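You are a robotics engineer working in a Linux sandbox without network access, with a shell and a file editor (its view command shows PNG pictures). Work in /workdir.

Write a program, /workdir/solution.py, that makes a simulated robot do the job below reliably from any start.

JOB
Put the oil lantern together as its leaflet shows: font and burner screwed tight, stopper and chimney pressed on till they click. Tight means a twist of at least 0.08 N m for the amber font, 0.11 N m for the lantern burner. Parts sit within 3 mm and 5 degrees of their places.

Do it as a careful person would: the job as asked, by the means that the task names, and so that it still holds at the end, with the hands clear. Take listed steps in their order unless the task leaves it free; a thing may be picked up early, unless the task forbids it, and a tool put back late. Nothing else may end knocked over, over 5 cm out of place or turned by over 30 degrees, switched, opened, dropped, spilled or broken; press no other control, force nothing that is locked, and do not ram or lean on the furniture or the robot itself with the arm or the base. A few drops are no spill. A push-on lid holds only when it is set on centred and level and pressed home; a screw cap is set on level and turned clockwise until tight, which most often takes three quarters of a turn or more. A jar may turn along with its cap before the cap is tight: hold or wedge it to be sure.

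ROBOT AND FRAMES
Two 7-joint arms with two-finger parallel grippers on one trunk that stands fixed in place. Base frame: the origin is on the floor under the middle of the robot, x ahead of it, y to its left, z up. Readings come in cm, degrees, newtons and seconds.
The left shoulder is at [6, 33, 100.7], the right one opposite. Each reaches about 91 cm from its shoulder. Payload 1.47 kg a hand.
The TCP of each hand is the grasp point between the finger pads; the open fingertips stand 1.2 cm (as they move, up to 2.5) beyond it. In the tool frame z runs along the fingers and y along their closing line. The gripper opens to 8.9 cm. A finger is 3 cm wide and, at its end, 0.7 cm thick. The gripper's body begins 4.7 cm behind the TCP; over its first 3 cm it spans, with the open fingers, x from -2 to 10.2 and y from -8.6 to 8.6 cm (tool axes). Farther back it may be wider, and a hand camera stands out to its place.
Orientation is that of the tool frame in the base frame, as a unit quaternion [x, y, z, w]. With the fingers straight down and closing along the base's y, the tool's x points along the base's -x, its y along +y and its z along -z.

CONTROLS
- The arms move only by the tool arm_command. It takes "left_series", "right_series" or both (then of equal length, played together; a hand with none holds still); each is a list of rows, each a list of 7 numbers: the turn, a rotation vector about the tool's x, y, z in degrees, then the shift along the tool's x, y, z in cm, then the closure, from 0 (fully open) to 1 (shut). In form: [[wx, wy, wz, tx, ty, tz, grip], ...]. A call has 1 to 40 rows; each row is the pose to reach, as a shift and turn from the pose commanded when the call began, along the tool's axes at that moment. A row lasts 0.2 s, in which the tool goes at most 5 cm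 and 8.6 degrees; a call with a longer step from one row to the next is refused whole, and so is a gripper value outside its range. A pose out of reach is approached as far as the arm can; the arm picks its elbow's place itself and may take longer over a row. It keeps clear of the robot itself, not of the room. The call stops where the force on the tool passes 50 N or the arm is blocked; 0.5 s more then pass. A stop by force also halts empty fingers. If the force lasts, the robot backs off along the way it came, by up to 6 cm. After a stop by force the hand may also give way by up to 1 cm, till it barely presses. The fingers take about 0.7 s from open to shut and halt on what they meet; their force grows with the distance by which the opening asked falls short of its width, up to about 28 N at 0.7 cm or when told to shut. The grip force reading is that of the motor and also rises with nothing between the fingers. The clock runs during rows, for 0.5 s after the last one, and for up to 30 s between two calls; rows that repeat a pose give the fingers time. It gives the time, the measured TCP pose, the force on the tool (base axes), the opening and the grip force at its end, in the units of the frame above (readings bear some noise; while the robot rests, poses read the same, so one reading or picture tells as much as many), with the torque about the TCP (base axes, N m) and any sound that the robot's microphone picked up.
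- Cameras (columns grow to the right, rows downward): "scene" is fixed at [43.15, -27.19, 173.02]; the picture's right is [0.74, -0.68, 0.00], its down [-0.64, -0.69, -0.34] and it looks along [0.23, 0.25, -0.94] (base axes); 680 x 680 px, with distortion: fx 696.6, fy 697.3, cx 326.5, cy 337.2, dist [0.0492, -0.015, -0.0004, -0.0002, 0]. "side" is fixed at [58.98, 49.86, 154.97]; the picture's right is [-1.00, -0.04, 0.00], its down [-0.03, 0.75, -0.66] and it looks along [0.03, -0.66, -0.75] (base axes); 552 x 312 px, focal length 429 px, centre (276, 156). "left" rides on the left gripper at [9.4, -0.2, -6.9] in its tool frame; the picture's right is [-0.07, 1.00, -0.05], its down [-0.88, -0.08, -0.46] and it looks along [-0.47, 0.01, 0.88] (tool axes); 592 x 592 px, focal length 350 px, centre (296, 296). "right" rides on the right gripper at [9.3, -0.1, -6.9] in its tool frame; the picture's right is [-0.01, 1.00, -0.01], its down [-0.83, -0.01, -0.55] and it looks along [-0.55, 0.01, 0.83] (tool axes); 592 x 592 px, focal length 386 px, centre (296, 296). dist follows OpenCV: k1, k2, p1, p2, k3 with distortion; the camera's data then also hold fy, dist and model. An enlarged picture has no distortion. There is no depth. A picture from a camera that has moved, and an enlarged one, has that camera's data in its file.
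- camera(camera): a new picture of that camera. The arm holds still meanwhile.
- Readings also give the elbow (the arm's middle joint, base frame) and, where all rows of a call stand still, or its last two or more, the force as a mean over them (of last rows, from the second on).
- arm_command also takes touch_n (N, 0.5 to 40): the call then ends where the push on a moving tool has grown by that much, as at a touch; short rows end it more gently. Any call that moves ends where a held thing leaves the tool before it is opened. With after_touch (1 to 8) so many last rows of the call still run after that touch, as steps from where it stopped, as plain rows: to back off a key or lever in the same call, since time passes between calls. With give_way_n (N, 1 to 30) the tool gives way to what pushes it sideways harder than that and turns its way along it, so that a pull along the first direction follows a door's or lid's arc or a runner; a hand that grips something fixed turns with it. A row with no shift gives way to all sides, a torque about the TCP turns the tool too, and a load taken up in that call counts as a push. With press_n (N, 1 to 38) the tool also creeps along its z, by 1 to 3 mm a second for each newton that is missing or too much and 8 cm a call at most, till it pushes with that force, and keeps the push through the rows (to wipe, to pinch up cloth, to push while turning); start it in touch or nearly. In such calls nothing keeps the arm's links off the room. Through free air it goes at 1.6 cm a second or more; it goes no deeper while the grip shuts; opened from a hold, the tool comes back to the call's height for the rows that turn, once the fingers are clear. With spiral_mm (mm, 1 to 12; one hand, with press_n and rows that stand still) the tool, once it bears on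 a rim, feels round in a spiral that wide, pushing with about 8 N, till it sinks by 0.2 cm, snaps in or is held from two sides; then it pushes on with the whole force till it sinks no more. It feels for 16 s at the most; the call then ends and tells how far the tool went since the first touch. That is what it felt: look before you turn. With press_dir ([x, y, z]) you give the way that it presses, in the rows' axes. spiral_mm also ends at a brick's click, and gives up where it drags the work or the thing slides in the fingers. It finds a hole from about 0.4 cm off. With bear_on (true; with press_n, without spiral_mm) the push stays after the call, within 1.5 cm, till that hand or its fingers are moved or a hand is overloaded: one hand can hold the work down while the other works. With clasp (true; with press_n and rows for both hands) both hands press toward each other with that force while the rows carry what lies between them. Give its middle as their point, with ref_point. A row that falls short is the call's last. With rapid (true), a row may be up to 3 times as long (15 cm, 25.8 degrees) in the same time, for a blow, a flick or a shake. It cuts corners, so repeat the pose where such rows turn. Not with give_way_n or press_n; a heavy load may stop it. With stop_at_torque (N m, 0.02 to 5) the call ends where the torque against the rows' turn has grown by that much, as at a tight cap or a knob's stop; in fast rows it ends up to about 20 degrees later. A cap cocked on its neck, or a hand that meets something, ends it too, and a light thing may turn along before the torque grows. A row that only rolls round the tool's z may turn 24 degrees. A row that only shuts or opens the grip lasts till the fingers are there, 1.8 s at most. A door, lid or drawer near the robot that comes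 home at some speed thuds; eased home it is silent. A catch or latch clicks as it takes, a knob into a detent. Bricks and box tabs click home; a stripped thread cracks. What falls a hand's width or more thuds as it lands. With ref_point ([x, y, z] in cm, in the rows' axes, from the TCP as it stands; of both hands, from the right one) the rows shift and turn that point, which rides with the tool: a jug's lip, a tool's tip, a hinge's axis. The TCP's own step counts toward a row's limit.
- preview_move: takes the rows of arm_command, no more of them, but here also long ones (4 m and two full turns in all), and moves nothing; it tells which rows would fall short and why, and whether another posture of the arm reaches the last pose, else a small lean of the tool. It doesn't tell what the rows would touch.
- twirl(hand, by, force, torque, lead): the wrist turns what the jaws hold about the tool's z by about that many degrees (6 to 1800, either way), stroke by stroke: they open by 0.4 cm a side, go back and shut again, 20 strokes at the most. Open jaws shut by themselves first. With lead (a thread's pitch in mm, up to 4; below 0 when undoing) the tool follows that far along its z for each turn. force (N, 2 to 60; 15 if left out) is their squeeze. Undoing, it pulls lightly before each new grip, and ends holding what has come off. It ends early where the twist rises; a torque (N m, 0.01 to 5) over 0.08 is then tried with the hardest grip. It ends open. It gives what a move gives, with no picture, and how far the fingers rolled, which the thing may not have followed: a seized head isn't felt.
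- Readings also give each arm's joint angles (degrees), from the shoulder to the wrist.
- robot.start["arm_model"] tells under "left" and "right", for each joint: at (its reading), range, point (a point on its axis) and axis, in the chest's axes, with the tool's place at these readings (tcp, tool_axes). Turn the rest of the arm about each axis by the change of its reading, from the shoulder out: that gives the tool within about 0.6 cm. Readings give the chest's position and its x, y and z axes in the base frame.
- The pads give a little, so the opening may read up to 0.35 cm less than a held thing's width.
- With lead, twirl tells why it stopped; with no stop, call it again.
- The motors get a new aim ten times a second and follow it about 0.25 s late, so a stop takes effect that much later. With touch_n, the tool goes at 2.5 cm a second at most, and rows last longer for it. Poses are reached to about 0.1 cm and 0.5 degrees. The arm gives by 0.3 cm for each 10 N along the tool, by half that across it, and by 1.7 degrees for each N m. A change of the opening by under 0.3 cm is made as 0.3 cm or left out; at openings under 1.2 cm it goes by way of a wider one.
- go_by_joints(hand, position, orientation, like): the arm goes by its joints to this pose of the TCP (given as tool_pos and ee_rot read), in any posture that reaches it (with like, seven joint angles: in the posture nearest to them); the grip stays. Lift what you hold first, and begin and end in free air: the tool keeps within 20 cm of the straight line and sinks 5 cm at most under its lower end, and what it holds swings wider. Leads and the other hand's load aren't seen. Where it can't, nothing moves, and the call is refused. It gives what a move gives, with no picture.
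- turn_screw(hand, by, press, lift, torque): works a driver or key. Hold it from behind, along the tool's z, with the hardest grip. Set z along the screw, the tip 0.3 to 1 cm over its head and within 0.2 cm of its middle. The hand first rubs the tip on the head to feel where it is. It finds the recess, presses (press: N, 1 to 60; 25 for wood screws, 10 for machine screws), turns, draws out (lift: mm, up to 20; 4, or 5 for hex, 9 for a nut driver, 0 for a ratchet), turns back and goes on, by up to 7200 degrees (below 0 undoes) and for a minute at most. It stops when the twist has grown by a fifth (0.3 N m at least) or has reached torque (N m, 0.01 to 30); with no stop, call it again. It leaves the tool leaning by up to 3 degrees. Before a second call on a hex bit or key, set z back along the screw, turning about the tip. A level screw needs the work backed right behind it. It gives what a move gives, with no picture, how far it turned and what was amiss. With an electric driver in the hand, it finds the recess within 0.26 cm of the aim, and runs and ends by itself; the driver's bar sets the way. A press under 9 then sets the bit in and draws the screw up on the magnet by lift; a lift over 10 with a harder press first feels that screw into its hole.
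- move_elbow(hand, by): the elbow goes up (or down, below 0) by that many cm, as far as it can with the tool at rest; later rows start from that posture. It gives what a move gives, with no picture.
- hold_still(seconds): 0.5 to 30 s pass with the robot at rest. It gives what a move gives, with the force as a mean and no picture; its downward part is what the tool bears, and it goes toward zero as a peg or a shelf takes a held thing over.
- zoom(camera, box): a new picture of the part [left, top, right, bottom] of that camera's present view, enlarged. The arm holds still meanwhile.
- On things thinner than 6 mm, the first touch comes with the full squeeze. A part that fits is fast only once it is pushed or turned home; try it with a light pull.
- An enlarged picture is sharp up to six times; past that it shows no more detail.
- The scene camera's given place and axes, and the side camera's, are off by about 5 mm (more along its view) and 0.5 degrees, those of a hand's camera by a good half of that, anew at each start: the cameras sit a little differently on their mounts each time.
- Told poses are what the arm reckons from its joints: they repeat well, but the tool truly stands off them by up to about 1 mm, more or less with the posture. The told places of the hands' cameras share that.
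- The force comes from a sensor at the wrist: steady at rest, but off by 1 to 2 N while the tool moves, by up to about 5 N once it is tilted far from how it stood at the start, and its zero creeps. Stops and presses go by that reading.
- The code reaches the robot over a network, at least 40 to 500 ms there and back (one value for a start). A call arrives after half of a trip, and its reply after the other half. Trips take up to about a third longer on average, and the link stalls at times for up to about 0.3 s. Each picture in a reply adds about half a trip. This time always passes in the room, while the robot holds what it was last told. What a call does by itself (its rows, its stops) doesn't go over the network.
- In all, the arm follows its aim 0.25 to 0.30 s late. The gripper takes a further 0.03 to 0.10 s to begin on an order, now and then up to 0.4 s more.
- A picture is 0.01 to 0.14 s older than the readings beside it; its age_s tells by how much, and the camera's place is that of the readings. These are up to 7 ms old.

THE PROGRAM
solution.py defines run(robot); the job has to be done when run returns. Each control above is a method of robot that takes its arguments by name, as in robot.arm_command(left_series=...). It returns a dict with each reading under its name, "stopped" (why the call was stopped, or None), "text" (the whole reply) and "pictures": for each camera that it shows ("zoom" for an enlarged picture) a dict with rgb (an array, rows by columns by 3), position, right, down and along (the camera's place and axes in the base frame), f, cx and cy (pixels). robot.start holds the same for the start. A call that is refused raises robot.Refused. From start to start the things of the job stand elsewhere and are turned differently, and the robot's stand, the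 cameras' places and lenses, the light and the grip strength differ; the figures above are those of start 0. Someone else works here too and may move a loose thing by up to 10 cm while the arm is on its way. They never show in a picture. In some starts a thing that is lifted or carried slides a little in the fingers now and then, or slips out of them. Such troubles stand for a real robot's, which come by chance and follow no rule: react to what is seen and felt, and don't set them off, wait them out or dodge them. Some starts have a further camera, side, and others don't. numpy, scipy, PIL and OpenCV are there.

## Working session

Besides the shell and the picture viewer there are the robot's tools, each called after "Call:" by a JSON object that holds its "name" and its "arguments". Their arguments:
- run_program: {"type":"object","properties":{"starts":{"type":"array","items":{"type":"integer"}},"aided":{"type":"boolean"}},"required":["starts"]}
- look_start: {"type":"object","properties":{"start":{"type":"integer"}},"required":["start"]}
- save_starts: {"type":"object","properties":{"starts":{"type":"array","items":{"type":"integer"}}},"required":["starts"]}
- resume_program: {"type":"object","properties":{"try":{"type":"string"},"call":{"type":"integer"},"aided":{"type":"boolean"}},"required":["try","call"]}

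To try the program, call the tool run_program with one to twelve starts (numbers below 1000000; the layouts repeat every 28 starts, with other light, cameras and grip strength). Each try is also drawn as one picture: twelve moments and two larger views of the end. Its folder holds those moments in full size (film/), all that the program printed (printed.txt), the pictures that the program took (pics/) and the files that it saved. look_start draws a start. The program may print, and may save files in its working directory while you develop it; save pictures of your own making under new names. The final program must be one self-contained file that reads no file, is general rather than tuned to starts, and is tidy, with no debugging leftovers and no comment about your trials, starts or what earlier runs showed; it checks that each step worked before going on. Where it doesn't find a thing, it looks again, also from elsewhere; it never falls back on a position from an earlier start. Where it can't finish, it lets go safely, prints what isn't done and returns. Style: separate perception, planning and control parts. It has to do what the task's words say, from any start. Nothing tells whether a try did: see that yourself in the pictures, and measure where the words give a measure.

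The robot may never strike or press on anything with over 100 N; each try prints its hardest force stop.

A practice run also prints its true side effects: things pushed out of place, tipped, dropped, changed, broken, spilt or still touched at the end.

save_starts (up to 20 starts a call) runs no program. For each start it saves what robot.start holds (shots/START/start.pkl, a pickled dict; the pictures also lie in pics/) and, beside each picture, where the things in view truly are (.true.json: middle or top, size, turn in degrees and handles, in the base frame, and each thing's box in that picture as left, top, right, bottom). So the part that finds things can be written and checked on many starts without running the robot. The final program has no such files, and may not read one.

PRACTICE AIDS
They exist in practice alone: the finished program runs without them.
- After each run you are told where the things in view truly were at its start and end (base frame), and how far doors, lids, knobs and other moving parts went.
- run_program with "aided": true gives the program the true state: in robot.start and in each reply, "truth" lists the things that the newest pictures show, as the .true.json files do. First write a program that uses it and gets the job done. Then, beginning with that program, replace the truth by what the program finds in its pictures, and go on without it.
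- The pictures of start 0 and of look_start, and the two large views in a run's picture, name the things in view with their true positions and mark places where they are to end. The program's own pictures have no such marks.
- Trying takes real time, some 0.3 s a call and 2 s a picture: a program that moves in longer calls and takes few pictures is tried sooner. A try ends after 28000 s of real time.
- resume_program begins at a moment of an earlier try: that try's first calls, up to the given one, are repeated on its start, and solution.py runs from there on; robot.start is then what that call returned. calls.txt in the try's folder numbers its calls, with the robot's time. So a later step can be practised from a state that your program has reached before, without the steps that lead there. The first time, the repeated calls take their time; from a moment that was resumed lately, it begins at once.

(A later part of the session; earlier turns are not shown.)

```bash
cd /workdir && ls && wc -l src/*.py && cat build
```

```text
any.py
any2.py
ba.py
build
cal0.pkl
cal1.pkl
dd.py
dev.py
ds.py
e1.py
e2.py
e_drop.py
ed.py
fv.py
lg
lib.py
lib_021.py
lib_022.py
mont.py
mz
pics
runs
shots
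site.py_
sl
sm
solution.py
src
src_022
st.py
start0
t1.py
t2.py
t3.py
t4.py
t5.py
t6.py
t7.py
tr.py
v
vis.py
xlib.py
  109 src/a_head.py
  300 src/b_models.py
  183 src/c_edges.py
   81 src/d_search.py
  180 src/e_eyes.py
  245 src/f_plan.py
  197 src/g_control.py
  354 src/h_job.py
 1649 total
#!/bin/bash
# build [final]: lib.py = the program; solution.py = program (+ dev log unless final)
cd /workdir; cat src/[a-z]_*.py > lib.py
if [ "$1" = final ]; then cp lib.py solution.py; else cat lib.py dev.py > solution.py; fi
python3 -c "import solution"
```

```bash
cd /workdir && cat src/a_head.py src/b_models.py
```

```text
"""Assembles the oil lantern in the order of its leaflet.

Lengths are in cm, angles in degrees, forces in N. The file has five parts: models of
the kit and the hand, perception, planning, control, and the job itself.
"""
import itertools
from contextlib import suppress
from dataclasses import dataclass, field

import cv2
import numpy as np
from scipy import ndimage
from scipy.optimize import least_squares
from scipy.spatial import ConvexHull
from scipy.spatial.transform import Rotation

UP = np.array([0.0, 0.0, 1.0])


class Trouble(Exception):
    """A step could not be done."""


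class Lost(Trouble):
    """A part is not where it should be."""


class Slipped(Trouble):
    """A part is no longer in the hand."""


def unit(v):
    return v / np.linalg.norm(v, axis=-1, keepdims=True)


def heading(azimuth):
    a = np.radians(azimuth)
    return np.stack([np.cos(a), np.sin(a), np.zeros_like(a)], -1)


def azimuth_of(v):
    return float(np.degrees(np.arctan2(v[1], v[0])))


def wrap(angle, period=360.0):
    return (angle + period / 2) % period - period / 2


def rotation(vector):
    return Rotation.from_rotvec(vector, degrees=True).as_matrix()


def turn_of(R):
    return Rotation.from_matrix(R).as_rotvec(degrees=True)


def swing(a, b):
    """The smallest rotation that takes the unit vector a to b."""
    axis = np.cross(a, b)
    size = np.linalg.norm(axis)
    if size < 1e-9:
        return np.eye(3) if a @ b > 0 else np.diag([1.0, -1.0, -1.0])
    return rotation(axis / size * np.degrees(np.arctan2(size, a @ b)))


def angle_between(a, b):
    return float(np.degrees(np.arccos(np.clip(a @ b, -1, 1))))


def flat(v):
    return np.linalg.norm(np.asarray(v)[..., :2], axis=-1)


@dataclass
class Pose:
    """A frame: its origin and, as columns, its axes."""
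    p: np.ndarray
    R: np.ndarray = field(default_factory=lambda: np.eye(3))

    def __matmul__(self, other):
        return Pose(self.p + self.R @ other.p, self.R @ other.R)

    def inverse(self):
        return Pose(-self.R.T @ self.p, self.R.T)

    def out(self, points):
        return np.asarray(points, float) @ self.R.T + self.p

    def into(self, points):
        return (np.asarray(points, float) - self.p) @ self.R

    def shifted(self, by):
        return Pose(self.p + by, self.R)

    def turned(self, R, about):
        return Pose(about + R @ (self.p - about), R @ self.R)

    @property
    def axis(self):
        return self.R[:, 2]

    @property
    def lean(self):
        return angle_between(self.axis, UP)


def facing(pose, azimuth):
    """The pose turned about its own axis till its x axis points to that azimuth."""
    return Pose(pose.p, swing(UP, pose.axis) @ rotation(azimuth * UP))


# ----------------------------------------------------------------------------------------
# Models of the kit and the hand
# ----------------------------------------------------------------------------------------

class Shape:
    """A turned part, standing on its origin. All pairs are (radius, height).

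    section is the outline of its solid, rims are its sharp circular edges, and walls are
    the stretches of its side whose silhouette shows clearly. flanks are further walls, with
    a rim at each end, that show once it has fallen over.
    """
    CELL = 0.02
    MARGIN = 1.5

    def __init__(self, scale, section, rims=(), walls=(), flanks=(), opaque=True):
        self.section = np.array(section, float) * scale
        self.rims = np.array(rims, float) * scale
        self.walls = [np.array(wall, float) * scale for wall in walls]
        self.opaque = opaque
        all_rims = sorted({*rims, *(flank[end] for flank in flanks for end in (0, -1))})
        self.fallen = Shape(scale, section, all_rims, [*walls, *flanks], (), opaque) if flanks else self
        self.radius, self.height = self.section.max(0)
        self.middle = self.height / 2 * UP
        self.extent = np.hypot(*(self.section - [0, self.height / 2]).T).max()
        cells = np.array([self.height + 2 * self.MARGIN, self.radius + self.MARGIN]) / self.CELL
        solid = np.zeros(cells.astype(int), np.uint8)
        cv2.fillPoly(solid, [np.round((self.section + [0, self.MARGIN]) / self.CELL).astype(np.int32)], 1)
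        self._core = cv2.distanceTransform(solid, cv2.DIST_L2, 5) > 2
        covered = np.maximum.accumulate(solid[::-1])[::-1]
        self._crown = np.maximum.accumulate(covered.sum(0)[::-1])[::-1] * self.CELL - self.MARGIN
        self._clearance = cv2.distanceTransform(1 - covered, cv2.DIST_L2, 5) * self.CELL

    def _cells(self, points):
        rows, columns = self._core.shape
        r = np.minimum(np.hypot(points[..., 0], points[..., 1]) / self.CELL + 0.5, columns - 1)
        z = np.clip((points[..., 2] + self.MARGIN) / self.CELL + 0.5, 0, rows - 1)
        return z.astype(int), r.astype(int)

    def contains(self, points):
        return self._core[self._cells(points)]

    def clearance(self, points):
        """Distance of points from the part and the space under it, capped near MARGIN."""
        return self._clearance[self._cells(points)]

    def crown(self, radii):
        """The part's greatest height at these radii or beyond."""
        return np.interp(radii / self.CELL, range(len(self._crown)), self._crown)

    def skin(self):
        return np.vstack([r * heading(np.arange(0.0, 360, 15)) + z * UP for r, z in self.section])

    def edges(self, eye):
        """Points and tangents on the rims, and on the silhouette as seen from eye."""
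        points, tangents = [], []
        for r, z in self.rims:
            angles = np.linspace(0, 360, int(50 + 25 * r), endpoint=False)
            points.append(r * heading(angles) + z * UP)
            tangents.append(heading(angles + 90))
        for wall in self.walls:
            for (r0, z0), (r1, z1) in zip(wall, wall[1:]):
                grazing = (r0 + (eye[2] - z0) * (r1 - r0) / (z1 - z0)) / max(flat(eye), 1e-6)
                if abs(grazing) > 0.9:
                    continue
                for side in (-1, 1):
                    out = heading(azimuth_of(eye) + side * np.degrees(np.arccos(grazing)))
                    low, high = r0 * out + z0 * UP, r1 * out + z1 * UP
                    shares = np.linspace(0.1, 0.9, int(6 + 5 * (z1 - z0)))[:, None]
                    points.append(low + shares * (high - low))
                    tangents.append(np.tile(unit(high - low), (len(shares), 1)))
        return np.vstack(points), np.vstack(tangents)


KIT = {
    "foot": dict(
        section=[(0, 0), (4.91, 0), (4.91, 0.39), (4.72, 0.76), (2.2, 1.7), (1.15, 2.5), (1.15, 2.95), (1.74, 3.35),
                 (1.74, 3.83), (0.49, 3.83), (0.49, 4.4), (0.39, 4.59), (0, 4.59)],
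        rims=[(4.91, 0.39), (4.72, 0.76), (1.74, 3.83), (0.39, 4.59)]),
    "font": dict(
        section=[(0, 0), (1.9, 0), (1.9, 0.9), (3.6, 1.9), (4.35, 3.5), (3.8, 4.6), (2.4, 5.1), (1.64, 5.32),
                 (1.64, 6.73), (1.21, 6.73), (1.21, 7.07), (1.07, 7.07), (1.0, 6.98), (1.0, 5.97), (0, 5.97)],
        rims=[(1.64, 6.73), (1.07, 7.07), (1.0, 6.98), (1.64, 5.32)], walls=[[(1.64, 5.32), (1.64, 6.73)]],
        flanks=[[(1.9, 0), (1.9, 0.9)]]),
    "filler": dict(
        section=[(0.423, 0), (0.7, 0), (0.7, 1.0), (0.517, 1.0), (0.423, 0.9)],
        rims=[(0.7, 1.0), (0.517, 1.0), (0.423, 0.9)]),
    "stopper": dict(
        section=[(0, 0), (0.42, 0), (0.42, 0.54), (0.69, 0.54), (0.69, 1.45), (0.58, 1.555), (0, 1.555)],
        rims=[(0.69, 0.54), (0.69, 1.45), (0.58, 1.555)], walls=[[(0.7, 0.54), (0.7, 1.45)]],
        flanks=[[(0.33, 0), (0.42, 0.09), (0.42, 0.54)]]),
    "ring": dict(
        section=[(4.7, 2.6), (5.56, 2.6), (5.56, 3.73), (5.465, 3.73), (5.37, 3.62), (5.37, 2.85), (4.7, 2.85)],
        rims=[(5.565, 3.73), (5.465, 3.73), (5.37, 3.62), (5.37, 2.85), (4.7, 2.85), (5.56, 2.6), (1.92, 0.355),
              (1.28, 0.355)]),
    "hub": dict(section=[(1.28, 0), (1.92, 0), (1.92, 0.355), (1.28, 0.355)]),
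    "burner": dict(
        section=[(0, 0), (0.95, 0), (0.95, 0.75), (1.38, 0.75), (1.42, 1.2), (1.95, 2.1), (2.355, 2.48),
                 (2.355, 3.75), (2.205, 3.75), (2.06, 3.6), (2.06, 2.78), (0.56, 2.78), (0.56, 5.29), (0.43, 5.29),
                 (0.35, 5.21), (0.35, 4.0), (0, 4.0)],
        rims=[(2.355, 3.75), (2.205, 3.75), (2.06, 3.6), (0.56, 5.29), (0.43, 5.29), (0.35, 5.21), (2.355, 2.48),
              (2.06, 2.78)],
        flanks=[[(2.355, 2.48), (2.355, 3.75)], [(0.56, 2.78), (0.56, 5.29)], [(0.95, 0), (0.95, 0.75)]]),
    "knob": dict(section=[(0, 1.0), (2.3, 1.0), (2.3, 2.2), (0, 2.2)], opaque=False),
    "wick": dict(
        section=[(0.646, 0), (0.917, 0), (0.917, 2.3), (0.646, 2.3)],
        rims=[(0.917, 0), (0.917, 2.3), (0.646, 2.3)], walls=[[(0.917, 0), (0.917, 2.3)]]),
    "spreader": dict(
        section=[(0, 0), (0.31, 0), (0.31, 1.12), (0.625, 1.12), (0.625, 2.25), (0.82, 2.35), (0.82, 2.48), (0, 2.48)],
        rims=[(0.82, 2.48), (0.625, 1.12)], walls=[[(0.625, 1.12), (0.625, 2.25)]],
        flanks=[[(0.25, 0), (0.31, 0.08), (0.31, 1.12)], [(0.82, 2.35), (0.82, 2.48)]]),
    "chimney": dict(
        section=[(1.8, 0), (2.0, 0), (2.0, 1.35), (2.45, 2.7), (2.7, 3.9), (2.5, 5.0), (2.05, 6.5), (1.68, 8.2),
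                 (1.585, 12.97), (1.377, 12.97), (1.48, 8.2), (2.5, 3.9), (1.8, 1.35)],
        rims=[(1.585, 12.97), (1.377, 12.97)], opaque=False,
        flanks=[[(2.0, 0), (2.0, 1.35), (2.45, 2.7), (2.7, 3.9), (2.5, 5.0), (2.05, 6.5), (1.68, 8.2), (1.585, 12.97)]]),
    "shade": dict(
        section=[(4.9, 0), (5.2, 0), (5.2, 1.1), (5.9, 2.4), (5.2, 4.2), (4.2, 5.5), (2.9, 6.5), (2.65, 7.0),
                 (2.65, 8.39), (2.366, 8.39), (2.366, 6.8), (4.9, 4.1), (5.5, 2.4), (4.9, 1.1)],
        rims=[(2.65, 8.39), (2.366, 8.39)]),
}
FILLER_ON_FONT = np.array([3.047, 0.0, 4.74])


@dataclass(frozen=True)
class Part:
    """How a part is held and where it goes."""
    width: float            # between the pads
    tips: tuple             # heights on it down to which the fingers may go, the best first
    room: float = 0.8       # by how much each finger opens beyond that
    across: tuple = (0.0,)  # where across the pads it may lie
    aside: float = 0.0      # how far from its axis it is held
    rest: float = 0.0       # how far over the table the holder keeps it
    host: str = ""          # what it goes on
    seat: float = 0.0       # its height on the host when it is home
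    entry: float = 0.0      # how far above that it first meets the host
    short: float = 0.0      # how far above that it stops when merely set on
    torque: float = 0.0     # the twist in N m to screw it to
    clicks: bool = False


PARTS = {
    "foot": Part(3.48, (2.7,)),
    "font": Part(3.28, (5.5, 5.95), host="foot", seat=3.83, entry=0.76, short=0.47, torque=0.16),
    "stopper": Part(1.38, (0.78,), 0.55, (-0.6, 0.6), rest=0.555, host="filler", seat=0.46, entry=0.54, short=0.2,
                    clicks=True),
    "ring": Part(1.08, (2.2,), 0.65, aside=5.01, host="font", seat=6.73, entry=0.34),
    "burner": Part(4.71, (2.75,), 0.55, rest=0.42, host="font", seat=6.33, entry=0.75, short=0.33, torque=0.2),
    "wick": Part(1.83, (1.25, 1.6), 0.45, (0.0, -0.7, 0.7), rest=1.09, host="burner", seat=2.78, entry=2.51),
    "spreader": Part(1.64, (1.4, 1.9), 0.45, (0.0, -0.7, 0.7), rest=0.41, host="burner", seat=4.17, entry=1.12),
    "chimney": Part(3.2, (10.6,), host="burner", seat=2.78, entry=0.97, short=0.1, clicks=True),
    "shade": Part(5.3, (7.0,), host="ring", seat=2.85, entry=0.88),
}

FULL_OPENING = 8.87


def fingertip(width):
    """How far the fingertips stand beyond the TCP at an opening."""
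    return np.sqrt(5.5 ** 2 - (width / 2 - 0.889) ** 2) - 3.004


def finger_boxes(width):
    """Opposite corners of boxes round the pads, their backs and the knuckles, in the tool frame."""
    y, z = width / 2, fingertip(width)
    one = [((-1.5, y, z - 4.0), (1.5, y + 0.72, z)),
           ((-0.85, y, z - 4.0), (0.85, y + 1.4, z - 0.6)),
           ((-1.5, y - 0.1, z - 5.2), (1.5, y + 2.3, z - 3.8)),
           ((-1.5, y - 0.1, -9.5), (1.5, y + 4.4, z - 5.2))]
    return [np.sort(np.array(box) * [1, side, 1], axis=0) for box in one for side in (-1, 1)]


def fingers_hide(eye, points, width):
    hidden = np.zeros(len(points), bool)
    for low, high in finger_boxes(width):
        a, b = (low - 0.03 - eye) / (points - eye + 1e-9), (high + 0.03 - eye) / (points - eye + 1e-9)
        enter, leave = np.minimum(a, b).max(1), np.maximum(a, b).min(1)
        hidden |= (enter < leave) & (enter < 1)
    return hidden


def hand_cloud(width):
    """Points on the outside of the fingers, the gripper's body and the camera, in the tool frame."""
    bulk = [((-2.5, -4.5, -9.0), (2.5, 4.5, -4.7)), ((-5.0, -5.5, -24.0), (5.0, 5.5, -7.0)),
            ((2.5, -1.8, -11.0), (8.0, 1.8, -5.5)), ((6.0, -3.2, -12.0), (13.0, 3.2, -4.2))]
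    clouds = []
    for boxes, spacing in ((finger_boxes(width), 0.75), (np.array(bulk), 1.5)):
        for low, high in boxes:
            ticks = [np.linspace(a, b, int(np.ceil((b - a) / spacing)) + 1) for a, b in zip(low, high)]
            points = np.stack(np.meshgrid(*ticks), -1).reshape(-1, 3)
            clouds.append(points[((points == low) | (points == high)).any(1)])
    return np.vstack(clouds)


def joint_axes(chest, model, angles):
    """A point on the axis of each joint, and its direction."""
    link, axes = chest, []
    for angle, at, point, axis in zip(angles, model["at"], np.array(model["point"]), np.array(model["axis"])):
        axes.append((link.out(point), link.R @ axis))
        link = link @ Pose(np.zeros(3)).turned(rotation((angle - at) * axis), point)
    return np.array(axes)


def misreading(axes, offsets):
    """What takes the hand from its told pose to its true one, if the joints read wrong by small offsets."""
    turns = axes[:, 1] * offsets[:, None]
    return Pose(np.cross(axes[:, 0], np.radians(turns)).sum(0), rotation(turns.sum(0)))


class Bench:
    """What is known of the table: its height, the kit's scale and the pose of each part.

    The font's x axis points to its filler, the ring's to the middle of a gap between spokes.
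    """

    def __init__(self, scale, ring):
        self.scale, self.level = scale, ring.p[2]
        self.shapes = {name: Shape(scale, **sizes) for name, sizes in KIT.items()}
        self.poses = {"ring": ring}
        self.lantern = ["foot"]
        self.holder = None
        self.border = None

    def pose(self, name):
        if name == "filler":
            return self.poses["font"] @ Pose(FILLER_ON_FONT * self.scale)
        return self.poses[name]

    def off_holder(self, places):
        """How far places lie from the holder."""
        return flat(np.maximum(abs(self.holder.into(places)) - np.array([9.1, 2.7, 0]) * self.scale, 0))

    def ground(self, name, place):
        """The height of a part if it stands at place."""
        if name in self.lantern and name in self.poses:
            return self.poses[name].p[2]
        held = self.holder is None or self.off_holder(place) < 0.3
        return self.level + PARTS[name].rest * self.scale * held

    def levels(self, name):
        """The heights at which a part may stand: off the holder and on it."""
        return {self.ground(name, place) for place in (np.zeros(3), (self.holder or Pose(UP)).p)}

    def skyline(self, points, margin):
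        """The height that each point needs to clear all things by margin."""
        heights = np.full(len(points), self.level + min(margin, 1.0))
        if self.holder is not None:
            heights[self.off_holder(points) < margin] = self.level + 1.1 * self.scale + margin
        for shape, pose in self.bodies():
            radii = flat(points - pose.p) - margin
            near = radii < shape.radius
            heights[near] = np.maximum(heights[near], pose.p[2] + shape.crown(radii[near]) + margin)
        return heights

    def topmost(self, *names):
        return [name for name in self.lantern if name in names][-1]

    def things(self):
        """The part by which the lantern shows from above, and the loose parts."""
        return [self.topmost("foot", "font", "ring", "shade"), *(name for name in PARTS if name not in self.lantern)]

    def seat(self, name):
        return self.pose(PARTS[name].host).p + PARTS[name].seat * self.scale * UP

    def bodies(self, without=()):
        """Pairs of shape and pose. The burner's knob may stand out to either side of the holder."""
        names = [name for name in self.poses if name not in without]
        bodies = [(self.shapes[name], self.poses[name]) for name in names]
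        if "font" in names:
            bodies.append((self.shapes["filler"], self.pose("filler")))
        if "ring" in names:
            bodies.append((self.shapes["hub"], self.poses["ring"]))
        if "burner" in names and "burner" not in self.lantern and self.holder is not None:
            bodies += [(self.shapes["knob"], self.poses["burner"].shifted(side * self.holder.R[:, 1]))
                       for side in (-1, 1)]
        return bodies

    def skin(self, name):
        """Points on the outside of a part, in its own frame."""
        return np.vstack([self.shapes[piece].skin() for piece in ([name, "hub"] if name == "ring" else [name])])

    def note(self, name, pose):
        """Takes a new measure of a part; the rest of the lantern goes along with a part of it."""
        if name == "filler" or (name in self.lantern and name in self.poses):
            shift = (pose.p - self.pose(name).p) * [1, 1, 0]
            self.poses.update({part: self.poses[part].shifted(shift) for part in self.lantern})
            pose = facing(Pose(self.pose(name).p), azimuth_of(pose.R[:, 0]))
        if name != "filler":
            self.poses[name] = pose

    def note_set_on(self, name, pose):
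        self.poses[name] = facing(Pose(pose.p), azimuth_of(pose.R[:, 0]))
        self.lantern.append(name)

    def note_layout(self):
        """Notes the holder, and the area between the parts, which is sure to be table top."""
        first, last = self.poses["stopper"].p, self.poses["spreader"].p
        self.holder = Pose((first + last) / 2, rotation(azimuth_of(last - first) * UP))
        self.border = ConvexHull(np.vstack([pose.out(shape.skin()) for shape, pose in self.bodies()])[:, :2]).equations
```

```bash
cd /workdir && cat src/c_edges.py src/d_search.py src/e_eyes.py
```

```text
# ----------------------------------------------------------------------------------------
# Perception
# ----------------------------------------------------------------------------------------

FEWEST_EDGES = 25
SURE_SHARE = 0.5
CLEAR_SHARE = 0.7
SMALL = 1.5


@dataclass
class Camera:
    """A pinhole camera. hand holds the pose and the opening of the gripper that it rides on."""
    pose: Pose
    f: float
    centre: np.ndarray
    size: np.ndarray
    hand: tuple = None

    def project(self, points):
        q = self.pose.into(points)
        return self.centre + self.f * q[..., :2] / np.maximum(q[..., 2:], 0.1)

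    def shows(self, points, margin=4):
        uv = self.project(points)
        return np.all((uv >= margin) & (uv <= self.size - 1 - margin), axis=-1)

    def ray(self, uv):
        return self.pose.R @ unit(np.r_[uv - self.centre, self.f])

    def pixels_per_cm(self, point):
        return self.f / max(self.pose.into(point)[2], 1.0)

    def outline(self, points, tangents):
        """Pixels and unit normals of points on edges."""
        uv = self.project(points)
        along = unit(self.project(points + 0.01 * tangents) - uv + 1e-12)
        return uv, np.stack([-along[..., 1], along[..., 0]], -1)

    def sees(self, points, bodies):
        """Which points show past the bodies (pairs of shape and pose) and the camera's own hand."""
        seen = self.shows(points)
        depth = np.arange(0.26, 5.5, 0.04) ** 2
        rays = points[:, None] + depth[None, :, None] * unit(self.pose.p - points)[:, None]
        spread = np.linalg.norm(points - points.mean(0), axis=1).max()
        for shape, pose in bodies:
            if shape.opaque and flat(pose.into(rays.mean(0))).min() < shape.radius + spread:
                seen &= ~shape.contains(pose.into(rays)).any(1)
        if self.hand is not None:
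            tool, width = self.hand
            seen &= ~fingers_hide(tool.into(self.pose.p), tool.into(points), width)
        return seen

    def visible_edges(self, shape, pose, others=()):
        points, tangents = shape.edges(pose.into(self.pose.p))
        seen = self.sees(pose.out(points), [(shape, pose), *others])
        return points[seen], tangents[seen]


class View(Camera):
    """A picture with the camera that took it; error is the arm's misreading, correction that of the mount."""

    def __init__(self, picture, correction, hand=None, error=Pose(np.zeros(3))):
        axes = np.column_stack([picture["right"], picture["down"], picture["along"]])
        self.told = Pose(np.array(picture["position"], float), Rotation.from_matrix(axes).as_matrix())
        self.rgb = np.asarray(picture["rgb"])
        super().__init__(error @ self.told @ correction, picture["f"], np.array([picture["cx"], picture["cy"]]) - 0.5,
                         np.array(self.rgb.shape[1::-1]), hand)
        if picture.get("dist") is not None:
            ideal = np.array([[self.f, 0, self.centre[0]], [0, self.f, self.centre[1]], [0, 0, 1]])
            lens = ideal + np.diag([0, picture.get("fy", self.f) - self.f, 0])
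            self.rgb = cv2.undistort(self.rgb, lens, np.array(picture["dist"], float), None, ideal)
        self.tones = np.sqrt(self.rgb.astype(np.float32) * 255 + 500)
        self.smooth = cv2.GaussianBlur(self.tones, (0, 0), 1.0)


def sample(image, uv, border=cv2.BORDER_REPLICATE):
    uv = uv.astype(np.float32)
    return cv2.remap(image, uv[..., 0], uv[..., 1], cv2.INTER_LINEAR, borderMode=border)


def edge_field(image, half):
    """Edge direction at each pixel as (cos, sin) of twice its angle; faint edges count less."""
    gx = cv2.Scharr(image, cv2.CV_32F, 1, 0) / 32
    gy = cv2.Scharr(image, cv2.CV_32F, 0, 1) / 32
    xx, yy, xy = (gx * gx).sum(2), (gy * gy).sum(2), (gx * gy).sum(2)
    return np.dstack([xx - yy, 2 * xy]) / (xx + yy + half ** 2)[..., None]


def doubled(normals):
    """Edge directions in the form that edge_field gives."""
    x, y = normals.T
    return np.stack([x * x - y * y, 2 * x * y], -1)


def nearest_edges(view, uv, normals, reach):
    """Offset in pixels and weight of the likeliest edge along each normal."""
    steps = np.arange(-np.ceil(reach) - 2, np.ceil(reach) + 2.5)
    sideways = np.stack([normals[:, 1], -normals[:, 0]], -1)[:, None]
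    line = uv[:, None] + steps[None, :, None] * normals[:, None]
    lanes = [sample(view.smooth, line + k * sideways) for k in (-2, 0, 2)]
    profile = sum(lanes) / 3
    across = np.linalg.norm(profile[:, 2:] - profile[:, :-2], axis=2) / 2
    along = np.linalg.norm(lanes[2] - lanes[0], axis=2)[:, 2:-2] / 4
    before, here, after = across[:, :-2], across[:, 1:-1], across[:, 2:]
    peak = (here >= before) & (here > after) & (along < 0.5 * here)
    offsets = steps[2:-2] + np.clip(0.5 * (after - before) / (2 * here - before - after + 1e-6), -0.5, 0.5)
    merit = peak * here / (here + 6.0) * np.exp(-1.5 * (offsets / reach) ** 2)
    rows, best = np.arange(len(uv)), merit.argmax(1)
    strength = here[rows, best] * (merit[rows, best] > 0)
    return offsets[rows, best], strength ** 2 / (strength ** 2 + 2.0 ** 2)


def fit_edges(view, model, sigma):
    """Finds the parameters that lay a model's edges on those of the picture.

    model maps the parameters to points and tangents; they start at zero, with the prior
    spread sigma. Returns them and the share of the model that lies on edges.
    """
    x = np.zeros(len(sigma))
    for reach in (0.12, 0.1, 0.07, 0.05, 0.04, 0.03, 0.03):
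        points, tangents = model(x)
        uv, normals = view.outline(points, tangents)
        density = view.pixels_per_cm(points.mean(0))
        width = max(reach * density, 2.0)
        offset, weight = nearest_edges(view, uv, normals, width)
        share = float(np.mean(weight * (abs(offset) < max(1.0, 0.022 * density))))
        slope = np.stack([((view.project(model(x + d)[0]) - uv) * normals).sum(1) / d.sum()
                          for d in np.diag(sigma * 1e-2)], 1)
        weight = weight / (1 + (2.5 * offset / width) ** 2) / (2.0 + 0.04 * density) ** 2
        x = x + np.linalg.solve(np.diag(sigma ** -2.0) + slope.T @ (slope * weight[:, None]),
                                slope.T @ (weight * offset) - x / sigma ** 2)
    return x, share


def likely_poses(view, shape, guesses, span, others, count=4):
    """The guesses, shifted level by up to span, whose edges agree best with the picture."""
    step = max(0.045, span / 26)
    middle = guesses[len(guesses) // 2].out(shape.rims[:, 1].mean() * UP)
    blur = max(1.0, 0.5 * step * view.pixels_per_cm(middle))
    directions = edge_field(cv2.GaussianBlur(view.tones, (0, 0), blur), 3.0 / blur)
    ticks = np.arange(-round(span / step), round(span / step) + 1) * step
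    shifts = np.stack(np.meshgrid(ticks, ticks, 0.0), -1).reshape(-1, 3)
    found = []
    for guess in guesses:
        points, tangents = view.visible_edges(shape, guess, others)
        if len(points) < FEWEST_EDGES:
            continue
        keep = slice(None, None, max(1, len(points) // 160))
        points, tangents = guess.out(points[keep]), tangents[keep] @ guess.R.T
        wanted = doubled(view.outline(points, tangents)[1])
        seen = sample(directions, view.project(points[None] + shifts[:, None]), cv2.BORDER_CONSTANT)
        score = (seen * wanted).sum((1, 2)) / (len(points) + FEWEST_EDGES)
        grid = score.reshape(len(ticks), -1)
        peaks = np.flatnonzero(grid >= cv2.dilate(grid, np.ones((5, 5))))
        found += [(score[k], guess.shifted(shifts[k])) for k in peaks[np.argsort(-score[peaks])][:count]]
    found.sort(key=lambda item: -item[0])
    return [pose for score, pose in found[:count] if score > 0.7 * found[0][0]]


def refine_pose(view, shape, start, rise, lean, others):
    """Lays a part's edges on the picture; rise and lean are the spreads allowed in height and tilt."""
    points, tangents = view.visible_edges(shape, start, others)
    if len(points) < FEWEST_EDGES:
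        return start, 0.0
    pivot = start.out(points[:, 2].mean() * UP)

    def placed(x):
        return start.turned(rotation(start.R[:, :2] @ x[3:]), pivot).shifted(x[:3])

    def model(x):
        pose = placed(x)
        return pose.out(points), tangents @ pose.R.T
    x, share = fit_edges(view, model, np.array([0.5, 0.5, rise, lean, lean]))
    return placed(x), share


def fit_pose(view, shape, guesses, span, rise=0.07, lean=0.01, others=()):
    """The pose of a part near one of the guesses, and the share of its edges that the picture confirms."""
    fits = [refine_pose(view, shape, start, rise, lean, others)
            for start in likely_poses(view, shape, guesses, span, others)]
    return max(fits, key=lambda fit: fit[1], default=(guesses[0], 0.0))


# Colours as (red against white, green against red, blue against red).
BRASS, AMBER, OPAL, FELT = (0.42, 0.75, 0.32), (0.41, 0.6, 0.4), (0.85, 1.0, 0.96), (0.75, 0.98, 0.91)

# How the parts look from afar: circles as (radius, height, 1 if lighter inside, -1 if darker,
# else 0) and bands as (inner radius, outer radius, height, colour).
LOOKS = {
    "ring": ([(5.6, 3.2, 0), (4.7, 2.85, 0), (1.92, 0.3, 0), (1.29, 0.3, 0)], [(4.9, 5.4, 3.2, BRASS)]),
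    "shade": ([(5.9, 2.4, 1), (2.33, 8.4, -1)], [(3.8, 5.3, 4.5, OPAL)]),
    "font": ([(4.35, 3.5, -1)], [(2.4, 3.2, 4.8, AMBER), (3.2, 4.0, 4.3, AMBER), (0, 1.5, 6.8, BRASS)]),
    "foot": ([(4.9, 0.4, 0), (4.9, 0.4, -1), (1.75, 3.85, 0)], [(2.2, 4.5, 1.3, BRASS), (0, 2.0, 3.8, BRASS)]),
    "chimney": ([(1.72, 13.0, -1), (1.24, 13.0, 1)], []),
    "burner": ([(2.37, 3.4, 0)], [(0, 2.1, 3.3, BRASS)]),
    "wick": ([(0.93, 2.3, 1), (0.6, 2.3, -1)], [(0.65, 0.9, 2.3, FELT)]),
    "spreader": ([(0.81, 2.45, 0)], [(0, 0.55, 2.5, BRASS)]),
    "stopper": ([(0.7, 1.2, 0)], [(0, 0.45, 1.5, BRASS)]),
}


class Overview:
    """A picture laid over a rectangle of the table, in which parts are sought."""

    def __init__(self, view, low, high, cell, white):
        self.view, self.cell, self.white = view, cell, white
        x, y = np.meshgrid(np.arange(low[0], high[0], cell), np.arange(low[1], high[1], cell))
        self.grid = np.dstack([x, y, np.zeros_like(x)])

    def _layer(self, image, height):
        return sample(image, self.view.project(self.grid + height * UP))

    def _offsets(self, radius):
        ticks = np.arange(-int(radius / self.cell) - 3, int(radius / self.cell) + 4) * self.cell
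        x, y = np.meshgrid(ticks, ticks)
        return np.hypot(x, y), np.arctan2(y, x)

    def roundness(self, radius, height, lighter):
        """For each place, the share of a circle round it that lies on an edge."""
        layer = cv2.GaussianBlur(self._layer(self.view.tones, height), (0, 0), 0.8)
        r, angle = self._offsets(radius)
        weight = np.exp(-(1.4 * (r - radius) / self.cell) ** 2)

        def agreement(vectors, turns):
            return sum(cv2.filter2D(vectors[..., k], -1, weight * wave(turns * angle) / weight.sum())
                       for k, wave in enumerate((np.cos, np.sin)))
        share = agreement(edge_field(layer, 7.0), 2)
        if lighter:
            slope = np.dstack(np.gradient(layer.mean(2))[::-1])
            share = np.minimum(share, -lighter * agreement(slope / np.hypot(flat(slope), 4.0)[..., None], 1))
        return share

    def off_colour(self, inner, outer, height, colour):
        """For each place, how unlike that colour a band round it is, from 0 to 1."""
        r, _ = self._offsets(outer)
        weight = (r >= inner) & (r <= outer)
        band = cv2.filter2D(self._layer(self.view.rgb, height) / self.white, -1, weight / weight.sum()) + 0.01
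        error = (np.log(band[..., 0] / colour[0]) / 0.5) ** 2
        error += (((band[..., 1:] / band[..., :1] - colour[1:]) / (0.15, 0.3)) ** 2).sum(2)
        return error / (1 + error)

    def candidates(self, name, scale, level, count):
        """The likeliest places of a part that stands at that level, each with its score."""
        circles, bands = LOOKS[name]
        score = np.mean([self.roundness(r * scale, level + z * scale, lighter) for r, z, lighter in circles], axis=0)
        for inner, outer, z, colour in bands:
            score -= self.off_colour(inner * scale, outer * scale, level + z * scale, colour) / len(bands)
        score[~self.view.shows(self.grid + level * UP)] = -9
        span = int(1.5 * circles[0][0] / self.cell) | 1
        peaks = np.argwhere((score >= cv2.dilate(score, np.ones((span, span)))) & (score > -9))
        peaks = sorted(map(tuple, peaks), key=lambda peak: -score[peak])[:count]
        return [(self.grid[peak] + level * UP, float(score[peak])) for peak in peaks]

    def places(self, bench, name, unsure):
        """Where a part may stand, the likeliest first; only the unsure parts leave their places free."""
        unsure = [*unsure, *(bench.lantern if name in bench.lantern else [name])]
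        taken = [(bench.shapes[other], pose) for other, pose in bench.poses.items() if other not in unsure]
        found = [(place, score) for level in bench.levels(name)
                 for place, score in self.candidates(name, bench.scale, level, 12)
                 if level == bench.ground(name, place)
                 and all(flat(place - pose.p) > shape.radius for shape, pose in taken)]
        return [place for place, _ in sorted(found, key=lambda one: -one[1])]


def find_gap(view, bench, ring):
    """The ring's pose with its x axis midway between two spokes."""
    ring = facing(ring, 0.0)
    spokes = np.linspace(2.3, 3.3, 12)[:, None, None] * heading(np.arange(360.0)) + 0.2 * UP
    band = sample(view.smooth, view.project(ring.out(spokes * bench.scale))).mean(0)
    contrast = np.linalg.norm(band - ndimage.median_filter(band, (25, 1), mode="wrap"), axis=1)
    contrast = np.sqrt(ndimage.uniform_filter1d(contrast, 7, mode="wrap").clip(0))
    return facing(ring, contrast.reshape(3, 120).sum(0).argmax() + 60.0)


def find_filler(view, bench, font):
    """The font's pose with its x axis to the filler, or None."""
    guesses = [facing(font, a) @ Pose(FILLER_ON_FONT * bench.scale) for a in range(0, 360, 6)]
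    filler, share = fit_pose(view, bench.shapes["filler"], guesses, 0.18, 0.15, others=[(bench.shapes["font"], font)])
    return facing(font, azimuth_of(filler.p - font.p)) if share > SURE_SHARE else None


def solve_mount(sightings):
    """How a hand camera truly sits, the joints' offsets, the kit's scale and the ring's place.

    Each sighting holds the joints' axes, the camera's told pose and the pose in its frame of a
    level ring of scale 1.
    """
    def errors(x):
        correction = Pose(x[:3], rotation(x[3:6]))
        rings = [misreading(axes, x[6:13]) @ told @ correction @ Pose(seen.p * x[13], seen.R)
                 for axes, told, seen in sightings]
        return np.concatenate([x[:3] / 0.4, x[3:6] / 0.5, x[6:13] / 0.15,
                               *[np.r_[(ring.p - x[14:]) / 0.02, ring.axis[:2] / 0.0015] for ring in rings]])
    _, told, seen = sightings[0]
    fit = least_squares(errors, np.r_[np.zeros(13), 1.0, told.out(seen.p)], loss="soft_l1", f_scale=2.0)
    if abs(fit.fun).max() > 6:
        raise Lost("the sightings of the shade ring disagree")
    return Pose(fit.x[:3], rotation(fit.x[3:6])), fit.x[6:13], fit.x[13], fit.x[14:]


class Eye:
    """One camera, with the arm that it rides on, if any."""

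    def __init__(self, robot, name, arm=None):
        self.robot, self.name, self.arm = robot, name, arm
        self.correction = Pose(np.zeros(3))
        self.lens = View(robot.start["pictures"][name], self.correction)
        self.mount = arm.tool.inverse() @ self.lens.told if arm else self.lens.told
        self.white = None

    def hand(self):
        return (self.arm.tool, self.arm.width) if self.arm else None

    def view(self, picture):
        return View(picture, self.correction, self.hand(), self.arm.error if self.arm else Pose(np.zeros(3)))

    def camera(self, hand):
        """The camera as it would stand with the hand in that state."""
        told = hand[0] @ self.mount if hand else self.mount
        return Camera(told @ self.correction, self.lens.f, self.lens.centre, self.lens.size, hand)

    def whole(self):
        view = self.view(self.robot.camera(camera=self.name)["pictures"][self.name])
        if self.white is None:
            pixels = view.rgb.reshape(-1, 3)
            self.white = np.median(pixels[pixels.min(1) >= np.percentile(pixels.min(1), 95)], axis=0)
        return view

    def close_up(self, points, margin):
        """An enlarged picture of the points, with that much room round them."""
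        camera = self.camera(self.hand())
        uv = camera.project(points).clip(0, camera.size)
        side = np.ptp(uv, axis=0).max() + 2 * margin * camera.pixels_per_cm(points.mean(0))
        side = int(np.clip(side, camera.size.min() / 6 + 1, camera.size.min()))
        corner = np.clip((uv.min(0) + uv.max(0) - side) / 2, 0, camera.size - side).astype(int)
        reply = self.robot.zoom(camera=self.name, box=[*corner.tolist(), *(corner + side).tolist()])
        return self.view(reply["pictures"]["zoom"])

    def picture_of(self, shape, pose, margin):
        return self.close_up(pose.out(shape.edges(UP)[0]), margin)

    def spot_ring(self, low, high, levels):
        """Roughly where a ring of scale 1 stands, on a table at one of those levels."""
        overview = Overview(self.whole(), low, high, 0.2, self.white)
        found = [one for level in levels for one in overview.candidates("ring", 1.0, level, 1)]
        return max(found, key=lambda one: one[1])[0]

    def sight_ring(self, shape, place, span, depth):
        """The view and the pose of a ring near place, whose distance is known only to that share."""
        view = self.picture_of(shape, Pose(place), span + 0.3)
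        guesses = [Pose(place + k * (place - view.pose.p)) for k in np.arange(-depth, depth + 1e-6, 0.01)]
        ring, share = fit_pose(view, shape, guesses, span, rise=2.0, lean=3.0)
        if share < SURE_SHARE:
            raise Lost("the shade ring is not to be seen")
        return view, refine_pose(view, shape, ring, 2.0, 3.0, ())[0]

    def align(self, bench):
        """Corrects this camera's place by the ring, whose place is known."""
        view, ring = self.sight_ring(bench.shapes["ring"], bench.poses["ring"].p, 3.0, 0.03)
        self.correction = self.correction.shifted((bench.poses["ring"].p - ring.p) @ view.told.R)

    def confirm(self, bench, name, place, span=0.6):
        """The pose of a part that seems to stand at place, and the share of its edges that show."""
        shape = bench.shapes[name]
        view = self.close_up(place + shape.skin(), span + 0.3)
        pose, share = fit_pose(view, shape, [Pose(place)], span)
        pose.p[2] = place[2]
        if name == "ring":
            pose = find_gap(view, bench, pose)
        if name == "font":
            pose = find_filler(view, bench, pose) or pose
        return pose, share

    def survey(self, bench, names, low, high):
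        """Seeks upright parts in a rectangle of the table, notes their poses and returns those not found."""
        wide, near, missing = Overview(self.whole(), low, high, 0.2, self.white), None, list(names)
        for name in sorted((name for name in LOOKS if name in names), key=lambda name: name not in bench.lantern[1:]):
            overview = wide
            if bench.shapes[name].radius < SMALL:
                centre = Pose((low + high) / 2) if self.arm else bench.holder or bench.poses.get("burner")
                if centre is None:
                    continue
                overview = near = near or Overview(self.close_up(centre.p[None], 19), centre.p - 19, centre.p + 19,
                                                   0.07, self.white)
            fits = []
            for place in overview.places(bench, name, missing)[:6]:
                fits.append(self.confirm(bench, name, place))
                if fits[-1][1] > CLEAR_SHARE:
                    break
            pose, share = max(fits, key=lambda fit: fit[1], default=(None, 0.0))
            if share > SURE_SHARE:
                bench.note(name, pose)
                missing.remove(name)
        return missing

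    def glance(self, bench):
        """Notes the larger things that show at a new place; hidden ones are taken to stand where they did."""
        view = self.whole()
        for name in bench.things():
            if name in bench.poses and bench.shapes[name].radius > SMALL:
                old = bench.poses[name].p
                for place in Overview(view, old - 18, old + 18, 0.2, self.white).places(bench, name, [])[:1]:
                    if 1.5 < flat(place - old) < 12:
                        pose, share = self.confirm(bench, name, place)
                        if share > SURE_SHARE:
                            bench.note(name, pose)

    def locate(self, bench, name, span, held=(), lean=0.01, rise=0.07, with_filler=False):
        """The exact pose of a part that stands within span of where it is thought to be."""
        shape, guess = bench.shapes[name], bench.pose(name)
        view = self.picture_of(shape, guess, span + (2.4 if name == "font" and not held else 0.3))
        others = [body for body in bench.bodies() if body[0] is not shape] + list(held)
        pose, share = fit_pose(view, shape, [guess], span, rise, lean, others)
        if share < SURE_SHARE:
            raise Lost(f"the {name} is not where it was")
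        if name == "ring" and name not in bench.lantern:
            return find_gap(view, bench, pose)
        turned = find_filler(view, bench, pose) if name == "font" and not held else None
        if with_filler and not turned:
            raise Lost("the font's filler is not to be seen")
        return turned or pose

    def held(self, bench, name, grip):
        """The pose in the tool frame of a part that was held as in grip, but may have slid."""
        shape, tool = bench.shapes[name], self.arm.tool
        guess, pads = tool @ grip, tool.out(fingertip(self.arm.width) * UP)
        view = self.picture_of(shape, guess, 0.9)
        pose, share = fit_pose(view, shape, [guess], 0.3, lean=3.0)
        free, free_share = refine_pose(view, shape, pose, 1.0, 3.0, ())
        if abs(free.p[2] - guess.p[2]) > 0.15 and free_share > share + 0.03:
            pose, share = free, free_share
        droops, slides = (range(-18, 19, 2), [0.0]) if PARTS[name].aside else ([0], np.arange(-0.4, 1.7, 0.2))
        for enough, pitches in ((0.72, [0]), (0.6, range(-24, 25, 4))):
            if share < enough:
                guesses = [guess.turned(rotation(tool.R @ [droop, pitch, 0]), pads).shifted(-slide * UP)
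                           for droop, pitch, slide in itertools.product(droops, pitches, slides)]
                slid, slid_share = fit_pose(view, shape, guesses, 0.35, rise=1.0, lean=5.0)
                if slid_share > share + 0.03:
                    pose, share = slid, slid_share
        if share < SURE_SHARE:
            raise Lost(f"the {name} can't be made out in the hand")
        return tool.inverse() @ pose
```

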